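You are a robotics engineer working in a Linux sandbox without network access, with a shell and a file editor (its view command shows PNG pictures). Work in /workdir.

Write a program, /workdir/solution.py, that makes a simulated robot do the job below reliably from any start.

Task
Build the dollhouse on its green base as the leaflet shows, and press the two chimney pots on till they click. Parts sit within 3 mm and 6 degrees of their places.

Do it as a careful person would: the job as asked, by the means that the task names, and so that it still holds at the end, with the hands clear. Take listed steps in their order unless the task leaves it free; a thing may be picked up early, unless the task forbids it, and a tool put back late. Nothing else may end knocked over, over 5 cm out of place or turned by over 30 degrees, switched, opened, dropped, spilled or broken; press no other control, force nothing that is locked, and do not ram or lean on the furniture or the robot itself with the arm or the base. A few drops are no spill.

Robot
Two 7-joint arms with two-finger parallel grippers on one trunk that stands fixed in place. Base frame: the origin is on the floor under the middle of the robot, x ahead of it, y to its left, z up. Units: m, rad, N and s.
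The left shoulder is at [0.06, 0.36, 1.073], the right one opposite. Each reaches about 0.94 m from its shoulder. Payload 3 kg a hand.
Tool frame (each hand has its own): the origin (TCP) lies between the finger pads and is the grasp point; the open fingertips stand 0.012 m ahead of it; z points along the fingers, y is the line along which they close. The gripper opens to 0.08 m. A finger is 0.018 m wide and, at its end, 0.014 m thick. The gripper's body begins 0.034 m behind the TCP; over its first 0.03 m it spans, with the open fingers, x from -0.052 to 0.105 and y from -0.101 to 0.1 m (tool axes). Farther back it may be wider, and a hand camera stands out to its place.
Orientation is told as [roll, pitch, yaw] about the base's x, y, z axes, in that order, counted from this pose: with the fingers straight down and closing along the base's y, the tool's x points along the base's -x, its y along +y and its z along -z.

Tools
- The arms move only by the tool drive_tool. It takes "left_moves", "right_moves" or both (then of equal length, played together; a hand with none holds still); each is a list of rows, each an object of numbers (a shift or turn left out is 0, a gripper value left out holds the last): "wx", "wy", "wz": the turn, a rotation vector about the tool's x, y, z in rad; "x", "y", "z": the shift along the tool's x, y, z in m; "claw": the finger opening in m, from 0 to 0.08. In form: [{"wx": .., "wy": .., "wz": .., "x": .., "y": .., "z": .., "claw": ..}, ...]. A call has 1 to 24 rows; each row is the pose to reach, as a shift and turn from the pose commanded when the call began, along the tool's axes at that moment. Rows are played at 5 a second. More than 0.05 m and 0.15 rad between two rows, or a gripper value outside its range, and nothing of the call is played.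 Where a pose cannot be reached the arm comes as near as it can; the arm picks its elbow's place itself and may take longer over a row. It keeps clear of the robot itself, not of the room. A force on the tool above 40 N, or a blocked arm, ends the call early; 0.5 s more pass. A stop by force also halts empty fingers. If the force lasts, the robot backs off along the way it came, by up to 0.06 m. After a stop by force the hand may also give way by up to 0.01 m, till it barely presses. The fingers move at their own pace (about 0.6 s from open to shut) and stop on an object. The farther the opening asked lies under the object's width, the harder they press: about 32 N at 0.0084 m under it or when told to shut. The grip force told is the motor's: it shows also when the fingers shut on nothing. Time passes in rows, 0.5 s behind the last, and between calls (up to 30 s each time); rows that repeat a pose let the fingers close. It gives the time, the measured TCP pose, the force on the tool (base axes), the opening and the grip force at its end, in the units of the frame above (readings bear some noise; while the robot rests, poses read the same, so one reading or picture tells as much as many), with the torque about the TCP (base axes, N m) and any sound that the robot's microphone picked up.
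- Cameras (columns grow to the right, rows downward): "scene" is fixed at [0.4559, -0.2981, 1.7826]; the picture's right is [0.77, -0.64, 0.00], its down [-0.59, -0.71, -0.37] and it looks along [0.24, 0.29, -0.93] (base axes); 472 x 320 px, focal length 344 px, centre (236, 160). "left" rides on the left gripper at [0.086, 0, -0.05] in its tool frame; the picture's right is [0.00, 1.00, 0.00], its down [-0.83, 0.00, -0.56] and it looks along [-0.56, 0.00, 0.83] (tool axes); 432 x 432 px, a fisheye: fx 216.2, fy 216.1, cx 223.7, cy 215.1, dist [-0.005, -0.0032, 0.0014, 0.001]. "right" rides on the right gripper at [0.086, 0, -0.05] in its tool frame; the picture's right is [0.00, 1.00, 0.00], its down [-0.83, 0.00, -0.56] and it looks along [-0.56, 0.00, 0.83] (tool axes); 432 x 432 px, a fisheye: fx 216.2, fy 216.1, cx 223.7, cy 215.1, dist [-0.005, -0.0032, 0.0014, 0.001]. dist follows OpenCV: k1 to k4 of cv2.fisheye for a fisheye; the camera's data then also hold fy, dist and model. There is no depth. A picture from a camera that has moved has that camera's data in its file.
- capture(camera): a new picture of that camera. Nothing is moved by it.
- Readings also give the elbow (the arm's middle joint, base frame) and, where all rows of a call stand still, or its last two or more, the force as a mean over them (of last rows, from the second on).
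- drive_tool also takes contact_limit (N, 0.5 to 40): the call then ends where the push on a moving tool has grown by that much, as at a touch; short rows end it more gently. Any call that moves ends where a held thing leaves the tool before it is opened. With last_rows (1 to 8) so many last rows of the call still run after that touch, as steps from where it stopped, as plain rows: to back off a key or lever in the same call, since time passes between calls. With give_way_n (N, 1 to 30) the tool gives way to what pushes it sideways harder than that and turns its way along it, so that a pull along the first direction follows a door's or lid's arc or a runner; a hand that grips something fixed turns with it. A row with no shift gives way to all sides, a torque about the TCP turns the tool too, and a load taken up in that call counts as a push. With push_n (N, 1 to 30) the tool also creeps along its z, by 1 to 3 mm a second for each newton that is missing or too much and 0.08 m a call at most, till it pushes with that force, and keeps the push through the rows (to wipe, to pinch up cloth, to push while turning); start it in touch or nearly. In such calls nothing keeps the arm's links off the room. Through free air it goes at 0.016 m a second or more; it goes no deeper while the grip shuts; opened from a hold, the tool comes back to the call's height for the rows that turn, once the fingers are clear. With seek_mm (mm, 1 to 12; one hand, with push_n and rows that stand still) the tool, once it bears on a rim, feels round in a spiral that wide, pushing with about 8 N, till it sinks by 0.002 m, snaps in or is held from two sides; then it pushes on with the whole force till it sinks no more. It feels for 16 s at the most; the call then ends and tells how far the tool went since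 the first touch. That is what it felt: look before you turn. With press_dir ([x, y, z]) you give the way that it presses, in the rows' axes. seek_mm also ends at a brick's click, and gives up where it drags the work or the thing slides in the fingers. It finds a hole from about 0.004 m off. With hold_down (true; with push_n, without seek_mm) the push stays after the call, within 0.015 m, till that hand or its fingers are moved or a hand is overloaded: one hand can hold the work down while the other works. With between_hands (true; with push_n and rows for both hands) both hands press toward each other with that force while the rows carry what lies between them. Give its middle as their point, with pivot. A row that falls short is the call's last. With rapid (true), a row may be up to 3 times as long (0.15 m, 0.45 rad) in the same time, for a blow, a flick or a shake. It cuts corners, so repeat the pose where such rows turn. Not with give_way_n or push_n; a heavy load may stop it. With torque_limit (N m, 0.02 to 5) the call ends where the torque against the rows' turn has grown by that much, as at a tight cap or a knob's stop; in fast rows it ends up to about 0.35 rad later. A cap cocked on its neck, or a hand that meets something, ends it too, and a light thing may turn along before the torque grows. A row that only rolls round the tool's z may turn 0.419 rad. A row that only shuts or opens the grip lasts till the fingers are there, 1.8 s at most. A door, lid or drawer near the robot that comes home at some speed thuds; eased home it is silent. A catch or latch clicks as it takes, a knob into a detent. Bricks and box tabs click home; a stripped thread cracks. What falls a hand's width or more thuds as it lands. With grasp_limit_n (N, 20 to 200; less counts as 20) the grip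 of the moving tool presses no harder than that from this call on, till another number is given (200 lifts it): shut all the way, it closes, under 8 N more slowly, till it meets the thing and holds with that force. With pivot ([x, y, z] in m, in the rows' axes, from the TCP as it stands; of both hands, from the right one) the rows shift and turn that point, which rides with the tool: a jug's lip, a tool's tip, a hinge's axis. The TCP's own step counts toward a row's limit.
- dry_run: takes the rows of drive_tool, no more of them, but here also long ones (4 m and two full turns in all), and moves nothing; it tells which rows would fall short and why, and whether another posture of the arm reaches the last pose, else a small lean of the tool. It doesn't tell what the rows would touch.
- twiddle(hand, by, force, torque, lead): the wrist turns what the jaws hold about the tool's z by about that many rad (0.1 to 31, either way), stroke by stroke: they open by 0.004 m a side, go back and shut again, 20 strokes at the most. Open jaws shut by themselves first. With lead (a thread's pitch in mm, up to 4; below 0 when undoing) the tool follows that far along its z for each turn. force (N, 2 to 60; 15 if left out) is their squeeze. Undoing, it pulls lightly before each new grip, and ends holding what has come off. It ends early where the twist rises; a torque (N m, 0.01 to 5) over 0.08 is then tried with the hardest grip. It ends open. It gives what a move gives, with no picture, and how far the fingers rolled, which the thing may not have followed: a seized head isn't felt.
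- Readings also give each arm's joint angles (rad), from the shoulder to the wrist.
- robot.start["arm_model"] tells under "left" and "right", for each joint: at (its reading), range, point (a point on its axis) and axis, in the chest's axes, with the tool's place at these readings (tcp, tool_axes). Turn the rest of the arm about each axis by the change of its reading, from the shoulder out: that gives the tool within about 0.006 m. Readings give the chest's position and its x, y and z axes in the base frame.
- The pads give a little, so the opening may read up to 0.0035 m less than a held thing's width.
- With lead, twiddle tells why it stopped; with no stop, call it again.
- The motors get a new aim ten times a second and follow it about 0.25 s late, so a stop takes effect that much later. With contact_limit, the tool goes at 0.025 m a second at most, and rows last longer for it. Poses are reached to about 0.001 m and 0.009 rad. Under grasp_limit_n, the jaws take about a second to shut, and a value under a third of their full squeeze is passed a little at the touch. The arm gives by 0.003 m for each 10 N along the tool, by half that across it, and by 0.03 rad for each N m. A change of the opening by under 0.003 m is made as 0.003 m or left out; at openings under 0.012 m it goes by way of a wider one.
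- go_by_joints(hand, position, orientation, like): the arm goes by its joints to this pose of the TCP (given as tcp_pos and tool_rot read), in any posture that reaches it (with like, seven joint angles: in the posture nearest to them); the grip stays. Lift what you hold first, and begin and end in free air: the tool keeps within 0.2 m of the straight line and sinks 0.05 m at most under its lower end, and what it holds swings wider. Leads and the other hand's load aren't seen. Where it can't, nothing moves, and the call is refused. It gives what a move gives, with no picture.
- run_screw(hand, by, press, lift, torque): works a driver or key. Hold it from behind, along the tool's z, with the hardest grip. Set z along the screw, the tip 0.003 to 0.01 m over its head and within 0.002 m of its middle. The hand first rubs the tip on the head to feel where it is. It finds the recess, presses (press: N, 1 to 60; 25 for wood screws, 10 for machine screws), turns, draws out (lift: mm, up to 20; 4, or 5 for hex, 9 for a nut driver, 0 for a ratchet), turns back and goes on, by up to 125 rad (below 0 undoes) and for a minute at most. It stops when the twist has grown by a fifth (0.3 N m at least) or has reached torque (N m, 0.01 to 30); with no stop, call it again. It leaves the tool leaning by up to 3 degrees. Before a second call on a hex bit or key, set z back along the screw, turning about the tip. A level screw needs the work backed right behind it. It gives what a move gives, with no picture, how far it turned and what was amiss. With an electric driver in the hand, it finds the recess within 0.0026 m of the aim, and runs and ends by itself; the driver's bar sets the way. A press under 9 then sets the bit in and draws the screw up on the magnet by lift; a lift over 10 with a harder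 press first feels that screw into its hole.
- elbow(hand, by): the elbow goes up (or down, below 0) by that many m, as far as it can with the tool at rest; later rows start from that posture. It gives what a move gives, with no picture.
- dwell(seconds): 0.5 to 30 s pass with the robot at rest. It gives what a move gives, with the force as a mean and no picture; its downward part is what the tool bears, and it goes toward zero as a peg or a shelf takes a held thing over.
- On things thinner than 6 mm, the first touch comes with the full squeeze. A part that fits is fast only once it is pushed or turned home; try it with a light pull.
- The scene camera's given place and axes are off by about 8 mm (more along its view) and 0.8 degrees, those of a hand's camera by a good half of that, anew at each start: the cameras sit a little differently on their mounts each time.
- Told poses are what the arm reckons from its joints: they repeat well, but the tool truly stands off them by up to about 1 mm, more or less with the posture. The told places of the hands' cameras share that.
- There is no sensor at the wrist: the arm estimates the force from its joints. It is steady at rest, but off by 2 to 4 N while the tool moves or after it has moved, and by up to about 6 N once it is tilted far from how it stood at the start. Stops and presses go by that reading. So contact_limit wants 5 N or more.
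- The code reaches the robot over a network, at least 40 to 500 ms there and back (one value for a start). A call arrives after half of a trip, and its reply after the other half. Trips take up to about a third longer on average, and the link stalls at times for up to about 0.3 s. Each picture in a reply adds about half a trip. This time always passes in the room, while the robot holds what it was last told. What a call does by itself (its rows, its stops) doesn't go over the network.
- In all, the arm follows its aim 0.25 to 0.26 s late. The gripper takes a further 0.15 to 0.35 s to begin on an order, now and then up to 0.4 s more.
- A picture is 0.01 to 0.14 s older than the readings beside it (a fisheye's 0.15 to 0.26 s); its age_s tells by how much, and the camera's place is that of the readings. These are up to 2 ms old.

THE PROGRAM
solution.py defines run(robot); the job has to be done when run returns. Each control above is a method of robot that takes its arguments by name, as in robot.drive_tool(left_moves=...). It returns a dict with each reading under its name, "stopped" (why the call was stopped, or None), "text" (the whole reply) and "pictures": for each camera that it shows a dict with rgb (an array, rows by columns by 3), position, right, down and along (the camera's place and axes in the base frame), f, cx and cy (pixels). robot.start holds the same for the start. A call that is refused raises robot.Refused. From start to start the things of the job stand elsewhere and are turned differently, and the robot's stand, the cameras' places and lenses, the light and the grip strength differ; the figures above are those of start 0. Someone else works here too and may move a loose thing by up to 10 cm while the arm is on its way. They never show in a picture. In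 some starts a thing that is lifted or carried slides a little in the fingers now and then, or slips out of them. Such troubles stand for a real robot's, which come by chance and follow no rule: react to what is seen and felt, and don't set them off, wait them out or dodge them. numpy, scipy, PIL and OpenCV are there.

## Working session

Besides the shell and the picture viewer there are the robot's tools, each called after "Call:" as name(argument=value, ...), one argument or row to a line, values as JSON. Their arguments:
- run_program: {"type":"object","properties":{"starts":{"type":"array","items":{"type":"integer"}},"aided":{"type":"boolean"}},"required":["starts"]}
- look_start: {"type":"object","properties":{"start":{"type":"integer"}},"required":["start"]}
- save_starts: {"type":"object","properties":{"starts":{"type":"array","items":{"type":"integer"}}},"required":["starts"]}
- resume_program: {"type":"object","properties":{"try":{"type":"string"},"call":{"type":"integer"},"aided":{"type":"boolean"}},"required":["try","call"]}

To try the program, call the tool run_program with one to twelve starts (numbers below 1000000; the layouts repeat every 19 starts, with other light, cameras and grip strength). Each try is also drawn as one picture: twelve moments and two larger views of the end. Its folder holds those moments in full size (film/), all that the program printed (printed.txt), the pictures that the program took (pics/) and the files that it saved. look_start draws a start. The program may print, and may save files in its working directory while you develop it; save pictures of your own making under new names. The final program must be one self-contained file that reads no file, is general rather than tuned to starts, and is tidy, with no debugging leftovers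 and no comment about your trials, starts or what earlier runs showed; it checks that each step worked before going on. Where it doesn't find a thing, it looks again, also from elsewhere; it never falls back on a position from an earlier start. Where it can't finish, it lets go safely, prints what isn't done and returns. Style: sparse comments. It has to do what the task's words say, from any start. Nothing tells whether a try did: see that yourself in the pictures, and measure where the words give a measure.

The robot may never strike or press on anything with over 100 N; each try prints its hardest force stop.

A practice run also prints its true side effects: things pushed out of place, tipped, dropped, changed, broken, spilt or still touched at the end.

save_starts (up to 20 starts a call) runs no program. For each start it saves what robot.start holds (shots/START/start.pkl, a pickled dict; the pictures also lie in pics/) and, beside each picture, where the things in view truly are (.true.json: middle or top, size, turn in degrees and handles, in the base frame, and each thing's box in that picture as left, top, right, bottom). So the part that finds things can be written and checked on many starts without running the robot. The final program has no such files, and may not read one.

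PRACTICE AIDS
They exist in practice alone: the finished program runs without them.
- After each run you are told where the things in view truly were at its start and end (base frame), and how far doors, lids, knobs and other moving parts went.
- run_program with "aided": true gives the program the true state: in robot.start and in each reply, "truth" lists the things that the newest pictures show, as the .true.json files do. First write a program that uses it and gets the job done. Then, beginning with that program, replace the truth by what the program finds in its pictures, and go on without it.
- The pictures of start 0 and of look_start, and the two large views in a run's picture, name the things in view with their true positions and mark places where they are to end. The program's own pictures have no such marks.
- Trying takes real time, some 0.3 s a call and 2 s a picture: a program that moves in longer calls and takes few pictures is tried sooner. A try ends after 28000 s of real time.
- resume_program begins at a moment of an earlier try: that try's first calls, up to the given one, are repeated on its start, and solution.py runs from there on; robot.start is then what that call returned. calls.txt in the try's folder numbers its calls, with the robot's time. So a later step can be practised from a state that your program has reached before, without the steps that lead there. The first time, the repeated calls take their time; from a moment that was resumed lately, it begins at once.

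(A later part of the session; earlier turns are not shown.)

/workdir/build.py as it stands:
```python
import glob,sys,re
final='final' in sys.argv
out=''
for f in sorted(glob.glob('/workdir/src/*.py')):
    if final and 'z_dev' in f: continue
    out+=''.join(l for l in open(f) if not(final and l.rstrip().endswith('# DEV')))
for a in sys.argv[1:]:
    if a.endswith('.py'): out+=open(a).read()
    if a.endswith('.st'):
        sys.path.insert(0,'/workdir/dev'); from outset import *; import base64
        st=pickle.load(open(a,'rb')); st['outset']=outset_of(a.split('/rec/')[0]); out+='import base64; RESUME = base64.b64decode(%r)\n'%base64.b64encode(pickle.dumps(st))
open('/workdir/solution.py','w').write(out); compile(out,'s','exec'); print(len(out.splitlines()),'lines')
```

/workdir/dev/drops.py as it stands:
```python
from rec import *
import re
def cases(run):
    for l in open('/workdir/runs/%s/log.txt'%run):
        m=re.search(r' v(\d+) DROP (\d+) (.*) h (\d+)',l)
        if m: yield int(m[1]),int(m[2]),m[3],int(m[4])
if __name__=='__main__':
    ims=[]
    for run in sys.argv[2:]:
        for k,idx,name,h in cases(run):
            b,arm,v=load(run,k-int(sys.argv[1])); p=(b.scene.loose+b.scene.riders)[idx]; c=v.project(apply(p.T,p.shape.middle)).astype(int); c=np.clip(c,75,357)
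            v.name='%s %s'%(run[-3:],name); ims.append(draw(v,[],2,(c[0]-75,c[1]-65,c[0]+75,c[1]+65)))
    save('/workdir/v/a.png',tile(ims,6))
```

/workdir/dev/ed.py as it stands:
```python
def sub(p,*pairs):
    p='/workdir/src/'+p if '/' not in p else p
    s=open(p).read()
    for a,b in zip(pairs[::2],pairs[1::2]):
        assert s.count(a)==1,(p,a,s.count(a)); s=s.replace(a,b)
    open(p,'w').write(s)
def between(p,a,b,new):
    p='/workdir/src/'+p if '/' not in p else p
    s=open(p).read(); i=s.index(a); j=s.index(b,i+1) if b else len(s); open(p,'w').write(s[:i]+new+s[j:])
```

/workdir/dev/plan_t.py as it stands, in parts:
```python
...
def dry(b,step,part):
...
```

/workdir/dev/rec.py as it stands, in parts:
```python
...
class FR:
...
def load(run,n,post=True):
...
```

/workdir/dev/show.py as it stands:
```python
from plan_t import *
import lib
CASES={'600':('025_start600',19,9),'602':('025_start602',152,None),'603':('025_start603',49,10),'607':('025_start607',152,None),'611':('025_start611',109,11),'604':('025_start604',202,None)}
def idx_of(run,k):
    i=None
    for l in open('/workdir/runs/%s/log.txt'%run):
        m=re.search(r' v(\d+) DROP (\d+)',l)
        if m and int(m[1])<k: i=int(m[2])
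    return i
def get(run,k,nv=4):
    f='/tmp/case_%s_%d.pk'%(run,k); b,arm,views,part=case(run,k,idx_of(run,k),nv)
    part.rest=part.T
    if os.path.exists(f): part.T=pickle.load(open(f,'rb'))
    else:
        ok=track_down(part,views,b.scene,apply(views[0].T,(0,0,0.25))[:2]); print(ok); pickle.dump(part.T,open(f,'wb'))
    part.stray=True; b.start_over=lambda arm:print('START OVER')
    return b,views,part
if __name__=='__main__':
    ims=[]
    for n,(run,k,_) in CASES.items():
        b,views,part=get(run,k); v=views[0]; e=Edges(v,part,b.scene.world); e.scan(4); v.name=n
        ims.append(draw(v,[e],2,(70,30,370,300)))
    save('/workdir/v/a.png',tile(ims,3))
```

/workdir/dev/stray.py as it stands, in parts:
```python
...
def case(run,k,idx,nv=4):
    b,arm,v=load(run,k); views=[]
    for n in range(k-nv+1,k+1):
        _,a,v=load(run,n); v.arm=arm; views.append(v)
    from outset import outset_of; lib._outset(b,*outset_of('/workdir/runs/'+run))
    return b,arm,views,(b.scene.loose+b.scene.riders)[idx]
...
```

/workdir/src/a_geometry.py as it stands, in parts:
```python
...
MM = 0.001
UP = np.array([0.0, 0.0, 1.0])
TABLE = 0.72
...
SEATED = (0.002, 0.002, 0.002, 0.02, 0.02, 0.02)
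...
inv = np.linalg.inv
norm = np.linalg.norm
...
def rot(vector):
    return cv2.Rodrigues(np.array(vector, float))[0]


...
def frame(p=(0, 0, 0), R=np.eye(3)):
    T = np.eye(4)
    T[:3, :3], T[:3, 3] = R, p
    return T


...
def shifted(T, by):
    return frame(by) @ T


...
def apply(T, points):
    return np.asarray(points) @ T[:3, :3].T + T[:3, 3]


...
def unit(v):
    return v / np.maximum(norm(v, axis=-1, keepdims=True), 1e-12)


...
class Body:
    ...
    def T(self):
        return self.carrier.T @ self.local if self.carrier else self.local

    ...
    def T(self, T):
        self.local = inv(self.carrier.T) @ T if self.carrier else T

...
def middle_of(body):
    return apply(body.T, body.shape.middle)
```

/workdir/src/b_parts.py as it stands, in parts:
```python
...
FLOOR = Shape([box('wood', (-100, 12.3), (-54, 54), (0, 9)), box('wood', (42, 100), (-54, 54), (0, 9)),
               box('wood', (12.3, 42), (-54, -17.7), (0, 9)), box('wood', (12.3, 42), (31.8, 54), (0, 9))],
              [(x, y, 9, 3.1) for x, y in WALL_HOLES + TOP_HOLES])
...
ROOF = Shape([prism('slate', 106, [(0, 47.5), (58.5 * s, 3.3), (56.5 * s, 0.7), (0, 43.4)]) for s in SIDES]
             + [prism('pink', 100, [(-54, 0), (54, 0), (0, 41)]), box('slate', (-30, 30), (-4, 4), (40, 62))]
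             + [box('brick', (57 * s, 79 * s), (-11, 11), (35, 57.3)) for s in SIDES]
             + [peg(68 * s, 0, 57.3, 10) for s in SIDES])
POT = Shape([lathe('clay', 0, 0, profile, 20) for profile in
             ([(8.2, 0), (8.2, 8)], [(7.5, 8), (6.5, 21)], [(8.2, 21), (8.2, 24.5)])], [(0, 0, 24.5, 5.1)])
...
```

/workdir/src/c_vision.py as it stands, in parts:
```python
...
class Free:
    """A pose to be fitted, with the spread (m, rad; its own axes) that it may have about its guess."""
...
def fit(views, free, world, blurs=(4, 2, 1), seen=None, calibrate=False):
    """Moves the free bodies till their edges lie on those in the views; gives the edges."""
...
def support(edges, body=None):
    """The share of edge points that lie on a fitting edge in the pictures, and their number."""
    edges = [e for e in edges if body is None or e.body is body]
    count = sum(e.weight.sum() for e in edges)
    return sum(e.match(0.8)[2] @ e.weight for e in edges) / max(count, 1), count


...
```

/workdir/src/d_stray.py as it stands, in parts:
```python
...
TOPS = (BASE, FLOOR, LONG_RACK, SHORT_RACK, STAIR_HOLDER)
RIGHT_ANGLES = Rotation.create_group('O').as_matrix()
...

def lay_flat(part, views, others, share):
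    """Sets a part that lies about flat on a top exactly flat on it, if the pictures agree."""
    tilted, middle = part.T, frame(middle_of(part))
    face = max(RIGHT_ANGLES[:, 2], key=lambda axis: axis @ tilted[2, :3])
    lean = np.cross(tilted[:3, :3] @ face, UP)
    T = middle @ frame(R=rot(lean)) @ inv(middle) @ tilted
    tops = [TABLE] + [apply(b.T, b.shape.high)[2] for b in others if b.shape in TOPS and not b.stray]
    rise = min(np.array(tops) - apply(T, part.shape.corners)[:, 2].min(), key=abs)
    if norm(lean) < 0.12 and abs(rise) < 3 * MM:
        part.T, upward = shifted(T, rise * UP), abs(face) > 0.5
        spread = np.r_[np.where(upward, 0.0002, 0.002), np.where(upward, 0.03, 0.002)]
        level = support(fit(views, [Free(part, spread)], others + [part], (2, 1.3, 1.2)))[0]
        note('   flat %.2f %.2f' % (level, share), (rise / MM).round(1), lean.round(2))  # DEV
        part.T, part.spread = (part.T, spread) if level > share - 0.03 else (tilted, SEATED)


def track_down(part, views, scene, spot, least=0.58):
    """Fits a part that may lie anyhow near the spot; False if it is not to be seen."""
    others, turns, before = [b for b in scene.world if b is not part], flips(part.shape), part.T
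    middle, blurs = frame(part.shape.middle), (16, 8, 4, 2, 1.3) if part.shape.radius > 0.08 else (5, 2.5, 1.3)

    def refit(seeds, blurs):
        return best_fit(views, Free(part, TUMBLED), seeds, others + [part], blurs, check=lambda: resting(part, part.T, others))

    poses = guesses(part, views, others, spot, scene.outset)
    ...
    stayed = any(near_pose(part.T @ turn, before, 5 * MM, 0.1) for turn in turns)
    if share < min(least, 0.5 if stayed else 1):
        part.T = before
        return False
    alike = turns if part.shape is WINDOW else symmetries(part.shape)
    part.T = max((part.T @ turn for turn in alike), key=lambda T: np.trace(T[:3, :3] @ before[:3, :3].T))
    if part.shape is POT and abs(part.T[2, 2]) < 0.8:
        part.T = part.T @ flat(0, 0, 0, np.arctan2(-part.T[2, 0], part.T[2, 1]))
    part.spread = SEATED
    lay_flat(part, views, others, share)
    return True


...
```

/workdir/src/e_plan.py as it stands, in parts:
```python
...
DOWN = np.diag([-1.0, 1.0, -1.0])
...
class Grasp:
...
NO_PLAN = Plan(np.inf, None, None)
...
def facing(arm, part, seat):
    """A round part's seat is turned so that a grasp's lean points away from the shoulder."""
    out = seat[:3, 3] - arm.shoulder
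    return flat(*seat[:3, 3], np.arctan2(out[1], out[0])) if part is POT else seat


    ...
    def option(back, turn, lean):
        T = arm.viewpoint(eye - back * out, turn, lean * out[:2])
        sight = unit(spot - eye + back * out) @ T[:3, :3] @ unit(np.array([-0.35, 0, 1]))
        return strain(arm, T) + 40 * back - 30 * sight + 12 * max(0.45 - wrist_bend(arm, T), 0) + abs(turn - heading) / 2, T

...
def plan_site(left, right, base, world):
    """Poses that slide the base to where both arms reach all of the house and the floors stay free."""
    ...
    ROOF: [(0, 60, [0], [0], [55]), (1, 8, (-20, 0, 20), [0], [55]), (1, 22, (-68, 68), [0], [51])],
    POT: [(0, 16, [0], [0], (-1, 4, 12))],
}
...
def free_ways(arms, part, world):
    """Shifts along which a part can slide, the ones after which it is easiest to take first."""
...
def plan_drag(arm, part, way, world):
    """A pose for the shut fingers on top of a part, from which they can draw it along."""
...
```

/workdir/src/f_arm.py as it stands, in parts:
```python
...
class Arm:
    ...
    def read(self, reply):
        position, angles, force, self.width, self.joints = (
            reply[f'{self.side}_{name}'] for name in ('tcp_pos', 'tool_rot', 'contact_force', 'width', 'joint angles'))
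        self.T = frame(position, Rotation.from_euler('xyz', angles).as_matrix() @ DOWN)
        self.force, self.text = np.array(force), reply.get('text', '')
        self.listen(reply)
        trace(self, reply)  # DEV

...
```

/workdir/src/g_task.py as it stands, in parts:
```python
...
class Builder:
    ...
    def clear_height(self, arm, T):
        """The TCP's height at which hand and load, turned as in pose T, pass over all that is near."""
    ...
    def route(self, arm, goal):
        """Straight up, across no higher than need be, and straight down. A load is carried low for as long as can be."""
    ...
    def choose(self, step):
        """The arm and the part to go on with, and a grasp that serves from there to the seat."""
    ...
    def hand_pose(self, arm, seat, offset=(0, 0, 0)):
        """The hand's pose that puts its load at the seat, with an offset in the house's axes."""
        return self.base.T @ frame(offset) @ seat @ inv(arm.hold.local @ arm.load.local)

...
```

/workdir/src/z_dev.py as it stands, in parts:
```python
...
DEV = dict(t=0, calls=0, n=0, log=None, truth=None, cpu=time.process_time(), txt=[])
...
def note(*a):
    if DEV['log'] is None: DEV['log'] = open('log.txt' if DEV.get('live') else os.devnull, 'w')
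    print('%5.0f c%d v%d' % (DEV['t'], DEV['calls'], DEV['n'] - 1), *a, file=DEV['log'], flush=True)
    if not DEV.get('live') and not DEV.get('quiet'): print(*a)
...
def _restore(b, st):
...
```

```bash
cd /workdir/dev; cat > low.py <<'E'
from rec import *
lib.DEV['quiet']=True
for f in sorted(glob.glob('/workdir/runs/%s*/rec/step00.st'%sys.argv[1])):
    b=Builder(FR()); lib._restore(b,pickle.load(open(f,'rb'))); W=b.scene.world; print(f)
    for k,step in enumerate(list(b.steps)):
        arm,part,plan=b.choose(step)
        if plan is not NO_PLAN:
            arm.T=part.T@plan.hold; z0=arm.T[2,3]; arm.width=plan.grasp.width; arm.grasp=plan.grasp
            arm.hold.local=np.eye(4); part.carrier,part.local=arm.hold,inv(plan.grasp.pose); arm.load=part
            arm.T=shifted(arm.T,0.025*UP)
            seat=inv(b.base.T)@facing(arm,part.shape,b.base.T@step.seat); goal=b.hand_pose(arm,seat)
            above=max(b.clear_height(arm,goal)-goal[2,3],step.entry+0.025)
            vantage = 0.07 * (UP - np.r_[unit(arm.grasp.pose[:2, 0]), 0]) if part.shape in (FLOOR, ROOF) else above * UP
            t=time.time(); r=b.route(arm,b.hand_pose(arm,seat,vantage))
            print('%-12s above %3.0f'%(part.name,above*1e3),' '.join('%.0f'%((T[2,3]-z0)*1e3) for T in r),'%.2fs'%(time.time()-t))
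            arm.load=None
        part.carrier,part.local,part.seated=b.base,step.seat,step
        if k==0: b.base.T=plan_site(b.left,b.right,b.base,[x for x in W if x is not part])[-1]
E
python low.py 034_start1100;python low.py 034_start1103
```

```text
/workdir/runs/034_start1100/rec/step00.st
staircase    above  41 54 54 54 54 54 54 54 54 54 54 54 46 45 45 45 0.03s
door wall    above 109 56 56 56 56 56 113 113 113 113 113 113 113 0.03s
door         above 103 76 76 76 76 76 76 76 123 123 123 123 123 123 123 0.04s
window       above  83 123 123 123 123 123 123 123 123 123 123 123 0.02s
side wall    above 117 54 54 54 54 54 54 113 113 113 121 121 121 121 121 0.03s
inner wall   above 117 45 45 45 53 53 53 53 113 121 121 121 121 121 0.03s
side wall    above 117 45 45 45 66 66 66 121 121 121 121 121 0.02s
floor        above  41 109 109 109 111 111 111 111 111 140 0.02s
window wall  above  40 45 45 115 123 123 123 123 123 123 123 123 123 0.03s
window       above  83 76 76 76 125 142 202 202 202 202 202 202 202 0.03s
window       above  83 61 61 172 202 202 202 202 202 202 202 202 202 202 0.03s
side wall    above 117 45 45 45 45 45 45 123 123 123 123 192 199 200 200 200 200 200 0.04s
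inner wall   above 117 45 45 45 45 45 45 45 123 185 193 200 200 200 200 200 0.04s
side wall    above 117 45 45 45 45 45 45 45 45 72 200 200 200 200 200 0.03s
floor        above  40 100 100 100 188 188 188 188 189 189 189 189 189 189 218 0.03s
roof         above  33 32 32 32 189 189 189 189 189 189 189 189 189 189 227 0.04s
chimney pot  above  42 56 56 56 56 56 56 56 56 56 56 56 56 56 224 224 236 275 276 276 276 276 276 276 276 276 276 275 275 275 275 0.07s
chimney pot  above  42 50 50 50 51 51 51 51 51 51 51 51 52 52 52 52 52 52 52 52 52 52 52 52 210 210 212 217 233 266 275 276 276 276 276 275 275 275 275 275 275 0.09s
/workdir/runs/034_start1103/rec/step00.st
staircase    above  41 45 45 54 54 54 54 54 54 54 54 54 54 54 45 45 45 45 0.04s
door wall    above 109 45 45 45 66 66 105 113 113 113 113 113 113 0.02s
door         above 103 76 76 76 76 76 76 76 123 123 123 123 123 123 123 0.04s
window       above  83 123 123 123 123 123 123 123 123 123 123 123 0.02s
side wall    above 117 44 44 44 44 54 54 56 113 113 121 121 121 121 121 0.02s
inner wall   above 117 44 44 44 44 44 45 53 113 121 121 121 121 121 0.03s
side wall    above 117 44 44 44 44 73 74 74 121 121 121 121 121 0.02s
floor        above  40 109 109 109 109 109 109 109 109 139 0.02s
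window wall  above  40 45 45 45 123 123 123 123 123 123 123 123 123 123 0.03s
window       above  83 76 76 89 125 141 202 202 202 202 202 202 202 0.03s
window       above  83 122 122 170 202 202 202 202 202 202 202 202 202 202 0.04s
side wall    above 117 44 44 44 44 44 44 44 123 123 123 123 185 193 200 200 200 200 200 0.04s
inner wall   above 117 44 44 44 44 44 44 44 71 123 123 192 200 200 200 200 200 0.04s
side wall    above 117 44 44 44 44 44 44 44 44 44 71 200 200 200 200 200 0.04s
floor        above  40 111 111 188 188 188 188 189 189 189 189 188 188 188 188 218 0.04s
roof         above  33 32 32 189 189 189 189 189 189 189 189 189 189 227 0.04s
chimney pot  above  42 50 50 50 50 50 50 50 50 228 228 269 275 275 275 275 275 275 275 275 275 275 0.04s
chimney pot  above  42 50 50 50 50 51 51 51 51 51 51 51 51 51 51 51 51 51 51 51 51 51 51 51 211 213 213 217 265 267 275 276 276 276 276 275 275 275 275 275 274 0.09s
```

```bash
cd /workdir; sed -n '/DROP 8/,$p' runs/034_start1107/log.txt | cut -c1-170 | head -50; ls runs/034_start1107/rec | grep drop; cat dev/flat_t.py | head -30
```

```text
  898 c440 v142 DROP 8 chimney pot hand [ 0.764 -0.097  1.016] rest [ 0.67  -0.434  0.732]
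  922 c451 v146    guess 0.62 [ 0.705 -0.033  0.733] [-0. -0.  1.] True
  922 c451 v146    guess 0.47 [ 0.704 -0.038  0.762] [ 0.1 -0.2 -1. ] True
  922 c451 v146   track chimney pot 0.63 [ 0.705 -0.03   0.731] up [ 0.71 -0.52 -0.48]
  922 c451 v146   root base 0.77/967 [0.7 -0.1 0.1|-0 2 -1]
  922 c451 v146 
  922 c451 v146   DRAG left [ 0. 20.  0.] cost 8.0 lean 34 [ 0.703 -0.034  0.753]
  967 c455 v146   STOP stopped in row 7 (left hand): touch [-1.4 -0.3  0.5]
  968 c456 v146   STOP stopped in row 3 (left hand): touch [-1.9 -0.5  2.4]
  999 c468 v150   root base 0.73/1594 [0.2 -0.2 0.0|-4 -1 2]
  999 c468 v150    guess 0.59 [ 0.706 -0.033  0.731] [-0.1 -0.1  1. ] True
  999 c468 v150   track chimney pot 0.64 [ 0.706 -0.033  0.729] up [-0.76 -0.1  -0.64]
  999 c468 v150   root base 0.73/1592 [0.0 0.0 -0.0|0 -0 0]
  999 c468 v150 END Trouble('no grasp on the chimney pot is in reach')
drop441.st
from show import *
lib.DEV['quiet']=True
import glob
def N(*a):
    if 'flat' in a[0] or 'track' in a[0]: print(*a)
lib.note=N
for run in sys.argv[1:]:
    L=open('/workdir/runs/%s/log.txt'%run).read()
    for m in re.finditer(r' v(\d+) DROP (\d+) .* hand \[ ?(\S+) +(\S+)',L):
        k=int(m[1])+4
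        b,arm,views,part=case(run,k,int(m[2])); print(run[-3:],k,end=' '); 
        track_down(part,views,b.scene,np.array([float(m[3]),float(m[4])]))
```

```bash
cd /workdir/dev; python rec.py 034_start1107 s3 raw "c(110,60,320,270)" 143 144 145 146 147 148 149 150; cat show.py | head -30; grep -i -A3 'pot' ../runs/034_start1107/printed.txt | head
```

```text
from plan_t import *
import lib
CASES={'600':('025_start600',19,9),'602':('025_start602',152,None),'603':('025_start603',49,10),'607':('025_start607',152,None),'611':('025_start611',109,11),'604':('025_start604',202,None)}
def idx_of(run,k):
    i=None
    for l in open('/workdir/runs/%s/log.txt'%run):
        m=re.search(r' v(\d+) DROP (\d+)',l)
        if m and int(m[1])<k: i=int(m[2])
    return i
def get(run,k,nv=4):
    f='/tmp/case_%s_%d.pk'%(run,k); b,arm,views,part=case(run,k,idx_of(run,k),nv)
    part.rest=part.T
    if os.path.exists(f): part.T=pickle.load(open(f,'rb'))
    else:
        ok=track_down(part,views,b.scene,apply(views[0].T,(0,0,0.25))[:2]); print(ok); pickle.dump(part.T,open(f,'wb'))
    part.stray=True; b.start_over=lambda arm:print('START OVER')
    return b,views,part
if __name__=='__main__':
    ims=[]
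    for n,(run,k,_) in CASES.items():
        b,views,part=get(run,k); v=views[0]; e=Edges(v,part,b.scene.world); e.scan(4); v.name=n
        ims.append(draw(v,[e],2,(70,30,370,300)))
    save('/workdir/v/a.png',tile(ims,3))
Not finished: no grasp on the chimney pot is in reach. Parts still to be set: chimney pot
```

View /workdir/v/a.png

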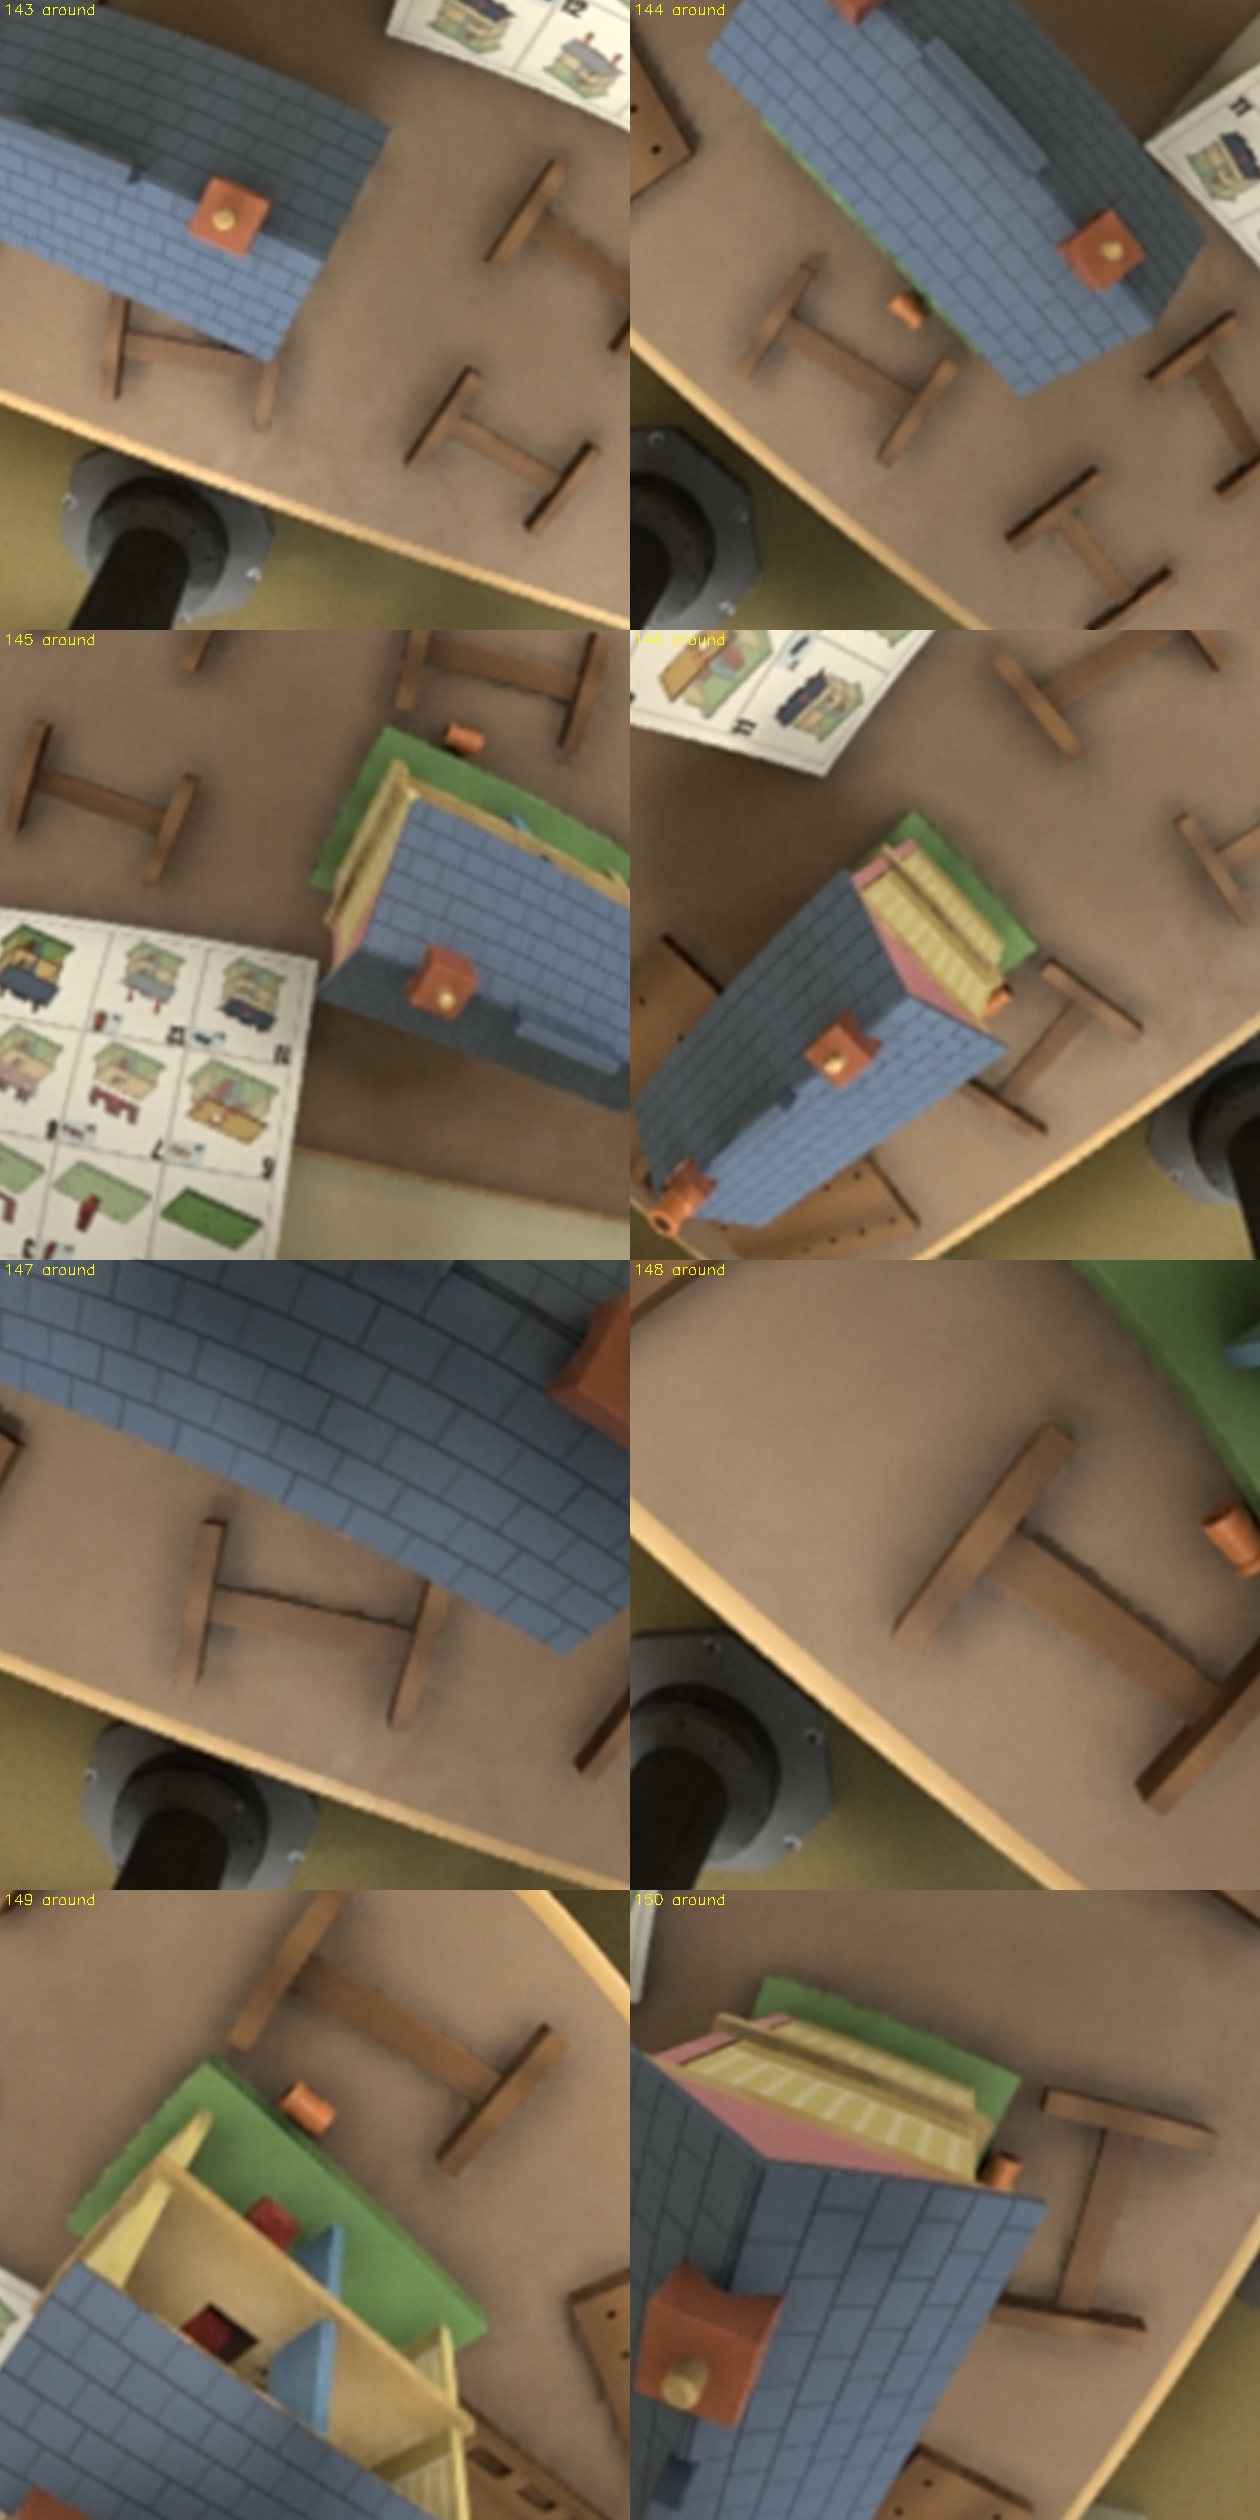

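```bash
cd /workdir/dev; python - <<'E'
from ed import *
between('d_stray.py','def lay_flat','def track_down','''def lay_flat(part, views, others, share):
    """Sets a part that lies about flat on a top exactly flat on it, if the pictures agree. A pot is tried all ways."""
    tilted, middle, is_pot = part.T, middle_of(part), part.shape is POT
    lean = np.cross(tilted[:3, :3] @ max(RIGHT_ANGLES[:, 2], key=lambda axis: axis @ tilted[2, :3]), UP)
    turns = [rot(lean) @ tilted[:3, :3]] * bool(norm(lean) < 0.12)
    turns += ([np.eye(3), DOWN] + [rot(k * np.pi / 4 * UP) @ rot((np.pi / 2, 0, 0)) for k in range(8)]) * is_pot
    tops = np.array([TABLE] + [apply(b.T, b.shape.high)[2] for b in others if b.shape in TOPS and not b.stray])
    options = [(share - (0.08 if is_pot else 0.03), tilted, SEATED)]
    for R in turns:
        T, upward = frame(middle, R) @ frame(-part.shape.middle), abs(R[2]) > 0.5
        rise = min(tops - apply(T, part.shape.corners)[:, 2].min(), key=abs)
        if abs(rise) < (6 if is_pot else 3) * MM:
            part.T = shifted(T, rise * UP)
            spread = np.r_[np.where(upward, 0.0002, 0.002), np.where(upward, 0.2 if is_pot else 0.03, 0.002)]
            level, _ = support(fit(views, [Free(part, spread)], others + [part], (2, 1.3, 1.2)))
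            options.append((level, part.T, spread))
            note('   flat %.2f %.2f' % (level, share), (rise / MM).round(1), part.T[:3, 2].round(2), middle_of(part).round(4))  # DEV
    _, part.T, part.spread = max(options, key=lambda option: option[0])


''')
sub('d_stray.py',"""    part.spread = SEATED
    lay_flat""","    lay_flat")
sub('e_plan.py',"POT: [(0, 16, [0], [0], (-1, 4, 12))],","POT: [(0, 16, [0], [0], (-1, 4, 12)), (2, 24.5, [0], [0], [12.25])],")
E
cat plan_t.py | head -30; grep -l 'DROP [78] ' ../runs/*/log.txt; grep -h 'track chimney' ../runs/*/log.txt | wc -l
```

```text
from stray import *
class Stop(Exception): pass
def dry(b,step,part):
    t=time.time(); out=[]; d=lambda p:'%.1f w%.0f %s'%(p.cost,p.grasp.width*1e3,(p.hold[:3,3]*1e3).round())
    def take(arm,plan):
        arm.T=part.T@plan.grasp.pose; arm.load=part; arm.grasp=plan.grasp
    def pick(arm,p,plan):
        out.append('%s %s skew %.1f'%(arm.side,d(plan),norm(twist_between(plan.grasp.pose,plan.hold)[3:]))); take(arm,plan); return True
    def ho(g,tk,plan):
        out.append(d(plan)); g.load=None; tk.T=part.T@plan.hold; tk.load=part; tk.grasp=plan.grasp; return True
    b.pick,b.hand_over=pick,ho
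    try: b.fetch(step)
    except Trouble as e: out.append('FAIL '+str(e))
    for a in b.arms: a.load=None
    return ' > '.join(out)+' %.0fs'%(time.time()-t)
def prepare(b,part):
    k=next(k for k,s in enumerate(b.steps) if part in s.parts); S=b.scene
    if k: b.base.T=plan_site(b.left,b.right,b.base,[x for x in S.world if x is not part])[-1]
    for s in b.steps[:k]:
        p=[x for x in s.parts if not x.seated and x is not part][0]; p.carrier,p.local,p.seated=b.base,s.seat,True
        if p not in S.world: S.world.append(p)
    b.steps=b.steps[k:]; return b.steps[0]
if __name__=='__main__':
    for a in sys.argv[1:]:
        run,_,which=a.partition(':')
        if which.startswith('v'):
            _,_,idx=which.partition(','); b,arm,views,part=case(run,int(which[1:].split(',')[0]),int(idx)); W=[x for x in b.scene.world if x is not part]
            ok=track_down(part,views,W,middle_of(part)[:2]); part.stray=True
            print(run[-3:],part.name,ok,part.T[2,:3].round(2),dry(b,b.steps[0],part),flush=True); continue
        for j,(k,idx,name,h) in enumerate(cases(run)):
../runs/020_start300/log.txt
../runs/020_start301/log.txt
../runs/020_start302/log.txt
../runs/020_start304/log.txt
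../runs/020_start305/log.txt
../runs/024_start504/log.txt
../runs/026_start703/log.txt
../runs/026_start705/log.txt
../runs/026_start707/log.txt
../runs/026_start709/log.txt
../runs/029_start902/log.txt
../runs/029_start903/log.txt
../runs/029_start907/log.txt
../runs/034_start1107/log.txt
42
```

```bash
cd /workdir/dev; cat stray.py | head -30; cat > pot_t.py <<'E'
from show import *
lib.DEV['quiet']=True
def N(*a):
    if 'flat' in a[0] or 'track' in a[0]: print('   ',*a)
lib.note=N
for run in sys.argv[1:]:
    L=open('/workdir/runs/%s/log.txt'%run).read()
    for m in list(re.finditer(r' v(\d+) DROP ([78]) .* hand \[ ?(\S+) +(\S+)',L))[:1]:
        k=int(m[1])+4
        b,arm,views,part=case(run,k,int(m[2])); print(run[-4:],k)
        part.stray=True; part.rest=part.T
        ok=track_down(part,views,b.scene,np.array([float(m[3]),float(m[4])])); print('  ->',ok,part.T[:3,2],middle_of(part).round(4))
        if ok:
            b.start_over=lambda arm:print('START OVER'); b.drag=lambda p:print('DRAG?')
            print('  ',dry(b,b.steps[0],part),flush=True)
E
(python pot_t.py 034_start1107 026_start709 029_start903 026_start703 > o1.txt 2>&1 &  python pot_t.py 029_start907 029_start902 026_start705 026_start707 > o2.txt 2>&1; wait); cat o1.txt o2.txt | cut -c1-200
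```

```text
from drops import *
import lib
lib.DEV['quiet']=True
def case(run,k,idx,nv=4):
    b,arm,v=load(run,k); views=[]
    for n in range(k-nv+1,k+1):
        _,a,v=load(run,n); v.arm=arm; views.append(v)
    from outset import outset_of; lib._outset(b,*outset_of('/workdir/runs/'+run))
    return b,arm,views,(b.scene.loose+b.scene.riders)[idx]
def overlay(b,part,views,W,s=2):
    ims=[]
    for v in views:
        e=Edges(v,part,W); E=[e]*bool(len(e.local))
        for e in E: e.scan(4)
        c=np.clip(v.project(apply(part.T,part.shape.middle)).astype(int),70,362); ims.append(draw(v,E,s,(c[0]-70,c[1]-60,c[0]+70,c[1]+60)))
    return ims
if __name__=='__main__':
    ims=[]
    for a in sys.argv[1:]:
        run,_,which=a.partition(':')
        for j,(k,idx,name,h) in enumerate(cases(run)):
            if which and str(j) not in which: continue
            b,arm,views,part=case(run,k,idx); home=part.T; t=time.time()
            W=[x for x in b.scene.world if x is not part]
            sh=track_down(part,views,W,apply(part.T,part.shape.middle)[:2]); W=W+[part]
            print(run[-3:],j,name,'%.2f'%sh,'mid',apply(part.T,part.shape.middle).round(3).tolist(),'up',part.T[2,:3].round(2),'moved %.0f'%(misfit(part,home)*1e3),'%.0fs'%(time.time()-t),flush=True)
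            for v in views: v.name='%s %d %.2f'%(run[-3:],j,sh)
            ims+=overlay(b,part,views[1::2],W)
    save('/workdir/v/a.png',tile(ims,6))
1107 146
      track chimney pot 0.71 [ 0.7  -0.03  0.73] up [-0.91 -0.13 -0.4 ]
       flat 0.49 0.71 2.8 [0. 0. 1.] [ 0.71 -0.03  0.73]
       flat 0.51 0.71 2.8 [-0. -0. -1.] [ 0.71 -0.03  0.73]
       flat 0.64 0.71 -1.3 [-0.01 -1.   -0.  ] [ 0.71 -0.03  0.73]
       flat 0.50 0.71 -1.3 [ 0.62 -0.79 -0.  ] [ 0.7  -0.03  0.73]
       flat 0.57 0.71 -1.3 [ 1.   -0.09 -0.  ] [ 0.71 -0.04  0.73]
       flat 0.53 0.71 -1.3 [0.55 0.84 0.  ] [ 0.7  -0.03  0.73]
       flat 0.67 0.71 -1.3 [-0.03  1.   -0.  ] [ 0.7  -0.03  0.73]
       flat 0.54 0.71 -1.3 [-0.65  0.76  0.  ] [ 0.71 -0.03  0.73]
       flat 0.50 0.71 -1.3 [-1.  -0.1  0. ] [ 0.71 -0.04  0.73]
       flat 0.47 0.71 -1.3 [-0.74 -0.67  0.  ] [ 0.7  -0.03  0.73]
  -> True [-0.03  1.   -0.  ] [ 0.7  -0.03  0.73]
DRAG?
   FAIL no grasp on the chimney pot is in reach 15s
t709 182
      track chimney pot 0.84 [ 0.75 -0.45  0.73] up [-0.   -0.02  1.  ]
       flat 0.84 0.84 -1.2 [-0. -0.  1.] [ 0.75 -0.45  0.73]
       flat 0.84 0.84 -1.2 [-0. -0.  1.] [ 0.75 -0.45  0.73]
       flat 0.80 0.84 -1.2 [ 0.  0. -1.] [ 0.75 -0.45  0.73]
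       flat 0.41 0.84 -5.2 [-0.15 -0.99  0.  ] [ 0.75 -0.44  0.73]
       flat 0.38 0.84 -5.2 [ 0.7  -0.71  0.  ] [ 0.75 -0.45  0.73]
       flat 0.50 0.84 -5.2 [ 0.99 -0.13  0.  ] [ 0.75 -0.45  0.73]
       flat 0.40 0.84 -5.2 [0.58 0.81 0.  ] [ 0.75 -0.44  0.73]
       flat 0.40 0.84 -5.2 [0.05 1.   0.  ] [ 0.75 -0.45  0.73]
       flat 0.37 0.84 -5.2 [-0.74  0.67 -0.  ] [ 0.75 -0.45  0.73]
       flat 0.49 0.84 -5.2 [-0.99  0.15 -0.  ] [ 0.75 -0.44  0.73]
       flat 0.34 0.84 -5.2 [-0.69 -0.72  0.  ] [ 0.75 -0.44  0.73]
  -> True [-0. -0.  1.] [ 0.75 -0.45  0.73]
   right 2.2 w16 [ 0.  0. 19.] skew 0.3 1s
t903 137
      track chimney pot 0.84 [ 0.75 -0.31  0.73] up [-0.   -0.01  1.  ]
       flat 0.84 0.84 -1.1 [0. 0. 1.] [ 0.75 -0.31  0.73]
       flat 0.84 0.84 -1.1 [0. 0. 1.] [ 0.75 -0.31  0.73]
       flat 0.80 0.84 -1.1 [ 0. -0. -1.] [ 0.75 -0.31  0.73]
       flat 0.37 0.84 -5.1 [ 0. -1. -0.] [ 0.75 -0.31  0.73]
       flat 0.37 0.84 -5.1 [ 0.64 -0.77  0.  ] [ 0.75 -0.31  0.73]
       flat 0.45 0.84 -5.1 [1.   0.05 0.  ] [ 0.75 -0.31  0.73]
       flat 0.35 0.84 -5.1 [0.78 0.62 0.  ] [ 0.75 -0.31  0.73]
       flat 0.43 0.84 -5.1 [-0.08  1.   -0.  ] [ 0.75 -0.31  0.73]
       flat 0.34 0.84 -5.1 [-0.7   0.72 -0.  ] [ 0.75 -0.31  0.73]
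       flat 0.43 0.84 -5.1 [-1.   -0.06 -0.  ] [ 0.75 -0.31  0.73]
       flat 0.30 0.84 -5.1 [-0.74 -0.68 -0.  ] [ 0.75 -0.31  0.73]
  -> True [0. 0. 1.] [ 0.75 -0.31  0.73]
   right 0.9 w16 [ 0.  0. 19.] skew 2.6 1s
t703 158
      track chimney pot 0.78 [ 0.73 -0.45  0.73] up [-0.72  0.69  0.06]
       flat 0.78 0.78 -0.6 [ 0.97 -0.25  0.  ] [ 0.73 -0.45  0.73]
       flat 0.39 0.78 3.4 [-0.  0.  1.] [ 0.73 -0.45  0.73]
       flat 0.49 0.78 3.4 [-0.  0. -1.] [ 0.73 -0.45  0.73]
       flat 0.35 0.78 -0.6 [ 0.11 -0.99  0.  ] [ 0.73 -0.44  0.73]
       flat 0.74 0.78 -0.6 [ 0.95 -0.33  0.  ] [ 0.73 -0.45  0.73]
       flat 0.78 0.78 -0.6 [ 0.97 -0.23  0.  ] [ 0.73 -0.45  0.73]
       flat 0.38 0.78 -0.6 [ 0.79  0.61 -0.  ] [ 0.73 -0.45  0.73]
       flat 0.34 0.78 -0.6 [-0.11  0.99  0.  ] [ 0.73 -0.45  0.73]
       flat 0.71 0.78 -0.6 [-0.94  0.35 -0.  ] [ 0.73 -0.45  0.73]
       flat 0.74 0.78 -0.6 [-0.98  0.22 -0.  ] [ 0.73 -0.45  0.73]
       flat 0.40 0.78 -0.6 [-0.77 -0.64 -0.  ] [ 0.73 -0.45  0.73]
  -> True [ 0.97 -0.25  0.  ] [ 0.73 -0.45  0.73]
   right 12.0 w16 [0. 9. 2.] skew 0.0 > 7.5 w16 [ 0.  0. 26.] 27s
t907 162
      track chimney pot 0.79 [ 0.81 -0.24  0.73] up [ 0.26 -0.97 -0.02]
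       flat 0.78 0.79 -1.3 [ 0.98 -0.18  0.  ] [ 0.81 -0.24  0.73]
       flat 0.34 0.79 2.8 [0. 0. 1.] [ 0.81 -0.24  0.73]
       flat 0.41 0.79 2.8 [-0.  0. -1.] [ 0.81 -0.25  0.73]
       flat 0.30 0.79 -1.3 [ 0.1 -1.  -0. ] [ 0.81 -0.24  0.73]
       flat 0.75 0.79 -1.3 [ 0.97 -0.26  0.  ] [ 0.81 -0.24  0.73]
       flat 0.78 0.79 -1.3 [ 0.99 -0.15  0.  ] [ 0.81 -0.24  0.73]
       flat 0.39 0.79 -1.3 [0.88 0.47 0.  ] [ 0.81 -0.25  0.73]
       flat 0.29 0.79 -1.3 [-0.24  0.97  0.  ] [ 0.81 -0.24  0.73]
       flat 0.72 0.79 -1.3 [-0.96  0.28  0.  ] [ 0.81 -0.24  0.73]
       flat 0.75 0.79 -1.3 [-0.99  0.16  0.  ] [ 0.81 -0.24  0.73]
       flat 0.37 0.79 -1.3 [-0.76 -0.65 -0.  ] [ 0.81 -0.24  0.73]
  -> True [ 0.98 -0.18  0.  ] [ 0.81 -0.24  0.73]
   right 30.1 w24 [-0. 13. 12.] skew 0.0 > 16.1 w16 [ 0.  0. -1.] > 11.7 w16 [ 0.  0. 19.] 17s
t902 194
      track chimney pot 0.82 [ 0.73 -0.43  0.73] up [-0.  0.  1.]
       flat 0.82 0.82 -1.0 [-0.  0.  1.] [ 0.73 -0.43  0.73]
       flat 0.82 0.82 -1.0 [-0. -0.  1.] [ 0.73 -0.43  0.73]
       flat 0.78 0.82 -1.0 [ 0.  0. -1.] [ 0.73 -0.43  0.73]
       flat 0.38 0.82 -5.0 [-0.16 -0.99  0.  ] [ 0.73 -0.43  0.73]
       flat 0.34 0.82 -5.0 [ 0.77 -0.63 -0.  ] [ 0.74 -0.43  0.73]
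       flat 0.44 0.82 -5.0 [1.   0.05 0.  ] [ 0.74 -0.42  0.73]
       flat 0.34 0.82 -5.0 [ 0.64  0.77 -0.  ] [ 0.73 -0.42  0.73]
       flat 0.37 0.82 -5.0 [-0.01  1.    0.  ] [ 0.73 -0.43  0.73]
       flat 0.31 0.82 -5.0 [-0.72  0.69 -0.  ] [ 0.73 -0.43  0.73]
       flat 0.42 0.82 -5.0 [-1.    0.04 -0.  ] [ 0.74 -0.43  0.73]
       flat 0.31 0.82 -5.0 [-0.72 -0.69 -0.  ] [ 0.73 -0.43  0.73]
  -> True [-0. -0.  1.] [ 0.73 -0.43  0.73]
   right 1.9 w16 [ 0.  0. 19.] skew 2.6 1s
t705 172
      track chimney pot 0.78 [ 0.75 -0.14  0.73] up [0.97 0.25 0.06]
       flat 0.78 0.78 -1.3 [ 0.2  -0.98  0.  ] [ 0.75 -0.14  0.73]
       flat 0.46 0.78 2.7 [0. 0. 1.] [ 0.75 -0.14  0.73]
       flat 0.56 0.78 2.7 [-0. -0. -1.] [ 0.75 -0.14  0.73]
       flat 0.78 0.78 -1.3 [ 0.18 -0.98  0.  ] [ 0.75 -0.14  0.73]
       flat 0.74 0.78 -1.3 [ 0.31 -0.95  0.  ] [ 0.75 -0.14  0.73]
       flat 0.43 0.78 -1.3 [ 1.    0.07 -0.  ] [ 0.75 -0.14  0.73]
       flat 0.40 0.78 -1.3 [ 0.56  0.83 -0.  ] [ 0.75 -0.14  0.73]
       flat 0.74 0.78 -1.3 [-0.19  0.98  0.  ] [ 0.75 -0.14  0.73]
       flat 0.73 0.78 -1.3 [-0.33  0.94  0.  ] [ 0.75 -0.14  0.73]
       flat 0.45 0.78 -1.3 [-1.  -0.1  0. ] [ 0.75 -0.14  0.73]
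       flat 0.35 0.78 -1.3 [-0.72 -0.7   0.  ] [ 0.75 -0.14  0.73]
  -> True [ 0.18 -0.98  0.  ] [ 0.75 -0.14  0.73]
START OVER
   right 28.9 w16 [0. 9. 6.] skew 0.0 26s
t707 135
      track chimney pot 0.78 [ 0.69 -0.4   0.73] up [ 0.65 -0.76 -0.  ]
       flat 0.77 0.78 -0.8 [-0.97  0.23  0.  ] [ 0.69 -0.4   0.73]
       flat 0.37 0.78 3.2 [-0. -0.  1.] [ 0.69 -0.4   0.73]
       flat 0.47 0.78 3.2 [ 0. -0. -1.] [ 0.69 -0.4   0.73]
       flat 0.29 0.78 -0.8 [ 0.21 -0.98  0.  ] [ 0.69 -0.4   0.73]
       flat 0.69 0.78 -0.8 [ 0.94 -0.33  0.  ] [ 0.69 -0.4   0.73]
       flat 0.75 0.78 -0.8 [ 0.98 -0.21  0.  ] [ 0.69 -0.4   0.73]
       flat 0.35 0.78 -0.8 [ 0.82  0.57 -0.  ] [ 0.69 -0.4   0.73]
       flat 0.31 0.78 -0.8 [-0.09  1.    0.  ] [ 0.69 -0.4   0.73]
       flat 0.75 0.78 -0.8 [-0.96  0.28  0.  ] [ 0.69 -0.4   0.73]
       flat 0.77 0.78 -0.8 [-0.98  0.21  0.  ] [ 0.69 -0.4   0.73]
       flat 0.35 0.78 -0.8 [-0.78 -0.63  0.  ] [ 0.69 -0.4   0.73]
  -> True [-0.97  0.23  0.  ] [ 0.69 -0.4   0.73]
   right 12.0 w16 [0. 9. 2.] skew 0.0 > 8.0 w16 [ 0.  0. 26.] 24s
```

```bash
cd /workdir/dev; cat > pot2.py <<'E'
from show import *
lib.DEV['quiet']=True
b,views,part=get('034_start1107',146); W=b.scene.world
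print(middle_of(part),part.T[:3,2],(inv(b.base.T)@part.T)[:3,3])
ways=free_ways(b.arms,part,W); print(np.array(ways)*1e3)
for way in ways[:6]:
    for arm in b.arms:
        c,_,T=plan_drag(arm,part,way,W); print((way*1e3).round(),arm.side,'%.1f'%c,None if T is None else (T[:3,2].round(2),T[:3,0].round(2)))
E
python pot2.py
```

```text
True
[ 0.71 -0.03  0.73] [-0.04  1.   -0.  ] [ 0.07 -0.08  0.01]
[[-20.     0.     0.  ]
 [-17.32  10.     0.  ]
 [-34.64  20.     0.  ]
 [-40.     0.     0.  ]
 [  0.    20.     0.  ]
 [-10.    17.32   0.  ]
 [-17.32 -10.     0.  ]
 [-10.   -17.32   0.  ]
 [ -0.   -20.     0.  ]
 [  0.    40.     0.  ]
 [-20.    34.64   0.  ]
 [-34.64 -20.     0.  ]]
[-20.   0.   0.] left 7.1 (array([ 0.48, -0.29, -0.83]), array([-0.87, -0.04, -0.49]))
[-20.   0.   0.] right 11.5 (array([ 0.5 ,  0.26, -0.83]), array([-0.86,  0.13, -0.49]))
[-17.  10.   0.] left 7.0 (array([ 0.48, -0.29, -0.83]), array([-0.87, -0.04, -0.49]))
[-17.  10.   0.] right 10.9 (array([ 0.5 ,  0.26, -0.83]), array([-0.86,  0.13, -0.49]))
[-35.  20.   0.] left 7.3 (array([ 0.48, -0.29, -0.83]), array([-0.87, -0.04, -0.49]))
[-35.  20.   0.] right 11.9 (array([ 0.5 ,  0.26, -0.83]), array([-0.86,  0.13, -0.49]))
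[-40.   0.   0.] left 7.2 (array([ 0.48, -0.29, -0.83]), array([-0.87, -0.04, -0.49]))
[-40.   0.   0.] right 12.4 (array([ 0.5 ,  0.26, -0.83]), array([-0.86,  0.13, -0.49]))
[ 0. 20.  0.] left 7.0 (array([ 0.48, -0.29, -0.83]), array([-0.87, -0.04, -0.49]))
[ 0. 20.  0.] right 14.8 (array([ 0.5 ,  0.26, -0.83]), array([-0.79, -0.26, -0.56]))
[-10.  17.   0.] left 7.6 (array([ 0.48, -0.29, -0.83]), array([-0.87, -0.04, -0.49]))
[-10.  17.   0.] right 14.6 (array([ 0.5 ,  0.26, -0.83]), array([-0.86,  0.13, -0.49]))
```

```bash
cd /workdir; python build.py runs/034_start1107/rec/drop441.st
```

```text
2273 lines
```

Call:
resume_program(
  try="034_start1107",
  call=441,
)

```text
start 1107: the program ran to its end; ended at 2032 s after 252 calls; force stops 0; side effects: none; picture: runs/035_start1107/film.png
truly, at the start (base frame, m): house base middle [0.809, 0.001, 0.729], turned -93.0 degrees; staircase middle [0.839, -0.427, 0.764], turned -81.0 degrees; door wall middle [0.878, 0.273, 0.769], turned -92.0 degrees; toy door middle [0.818, 0.377, 0.756], turned -92.0 degrees; toy window middle [0.816, 0.309, 0.746], turned -92.0 degrees; side wall middle [0.695, 0.373, 0.769], turned -16.0 degrees; inner wall middle [0.684, 0.337, 0.769], turned -16.0 degrees; side wall middle [0.674, 0.3, 0.769], turned -16.0 degrees; house floor middle [0.647, -0.026, 0.742], turned -80.0 degrees; window wall middle [0.928, 0.272, 0.769], turned -92.0 degrees; toy window middle [0.814, 0.241, 0.746], turned -92.0 degrees; toy window middle [0.812, 0.173, 0.746], turned -92.0 degrees; side wall middle [0.663, 0.264, 0.769], turned -16.0 degrees; inner wall middle [0.653, 0.227, 0.769], turned -16.0 degrees; side wall middle [0.642, 0.191, 0.769], turned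 -16.0 degrees; house floor middle [0.829, -0.264, 0.742], turned -98.0 degrees
truly, at the end (base frame, m): house base middle [0.789, 0.02, 0.729], turned -94.0 degrees; staircase middle [0.786, -0.006, 0.768], turned -93.0 degrees; door wall middle [0.836, 0.017, 0.773], turned -94.0 degrees; toy door middle [0.84, 0.065, 0.776], turned -94.0 degrees; toy window middle [0.841, 0.064, 0.865], turned -94.0 degrees; side wall middle [0.794, 0.111, 0.852], turned -4.0 degrees; inner wall middle [0.787, 0.02, 0.852], turned -4.0 degrees; side wall middle [0.781, -0.071, 0.852], turned -4.0 degrees; house floor middle [0.791, 0.02, 0.812], turned -94.0 degrees; window wall middle [0.837, 0.016, 0.852], turned -94.0 degrees; toy window middle [0.834, -0.032, 0.865], turned -94.0 degrees; toy window middle [0.833, -0.031, 0.786], turned -94.0 degrees; side wall middle [0.794, 0.111, 0.773], turned -4.0 degrees; inner wall middle [0.787, 0.02, 0.773], turned -4.0 degrees; side wall middle [0.78, -0.07, 0.773], turned -4.0 degrees; house floor middle [0.792, 0.02, 0.891], turned -94.0 degrees
Not finished: the chimney pot could not be set. Parts still to be set: chimney pot
```

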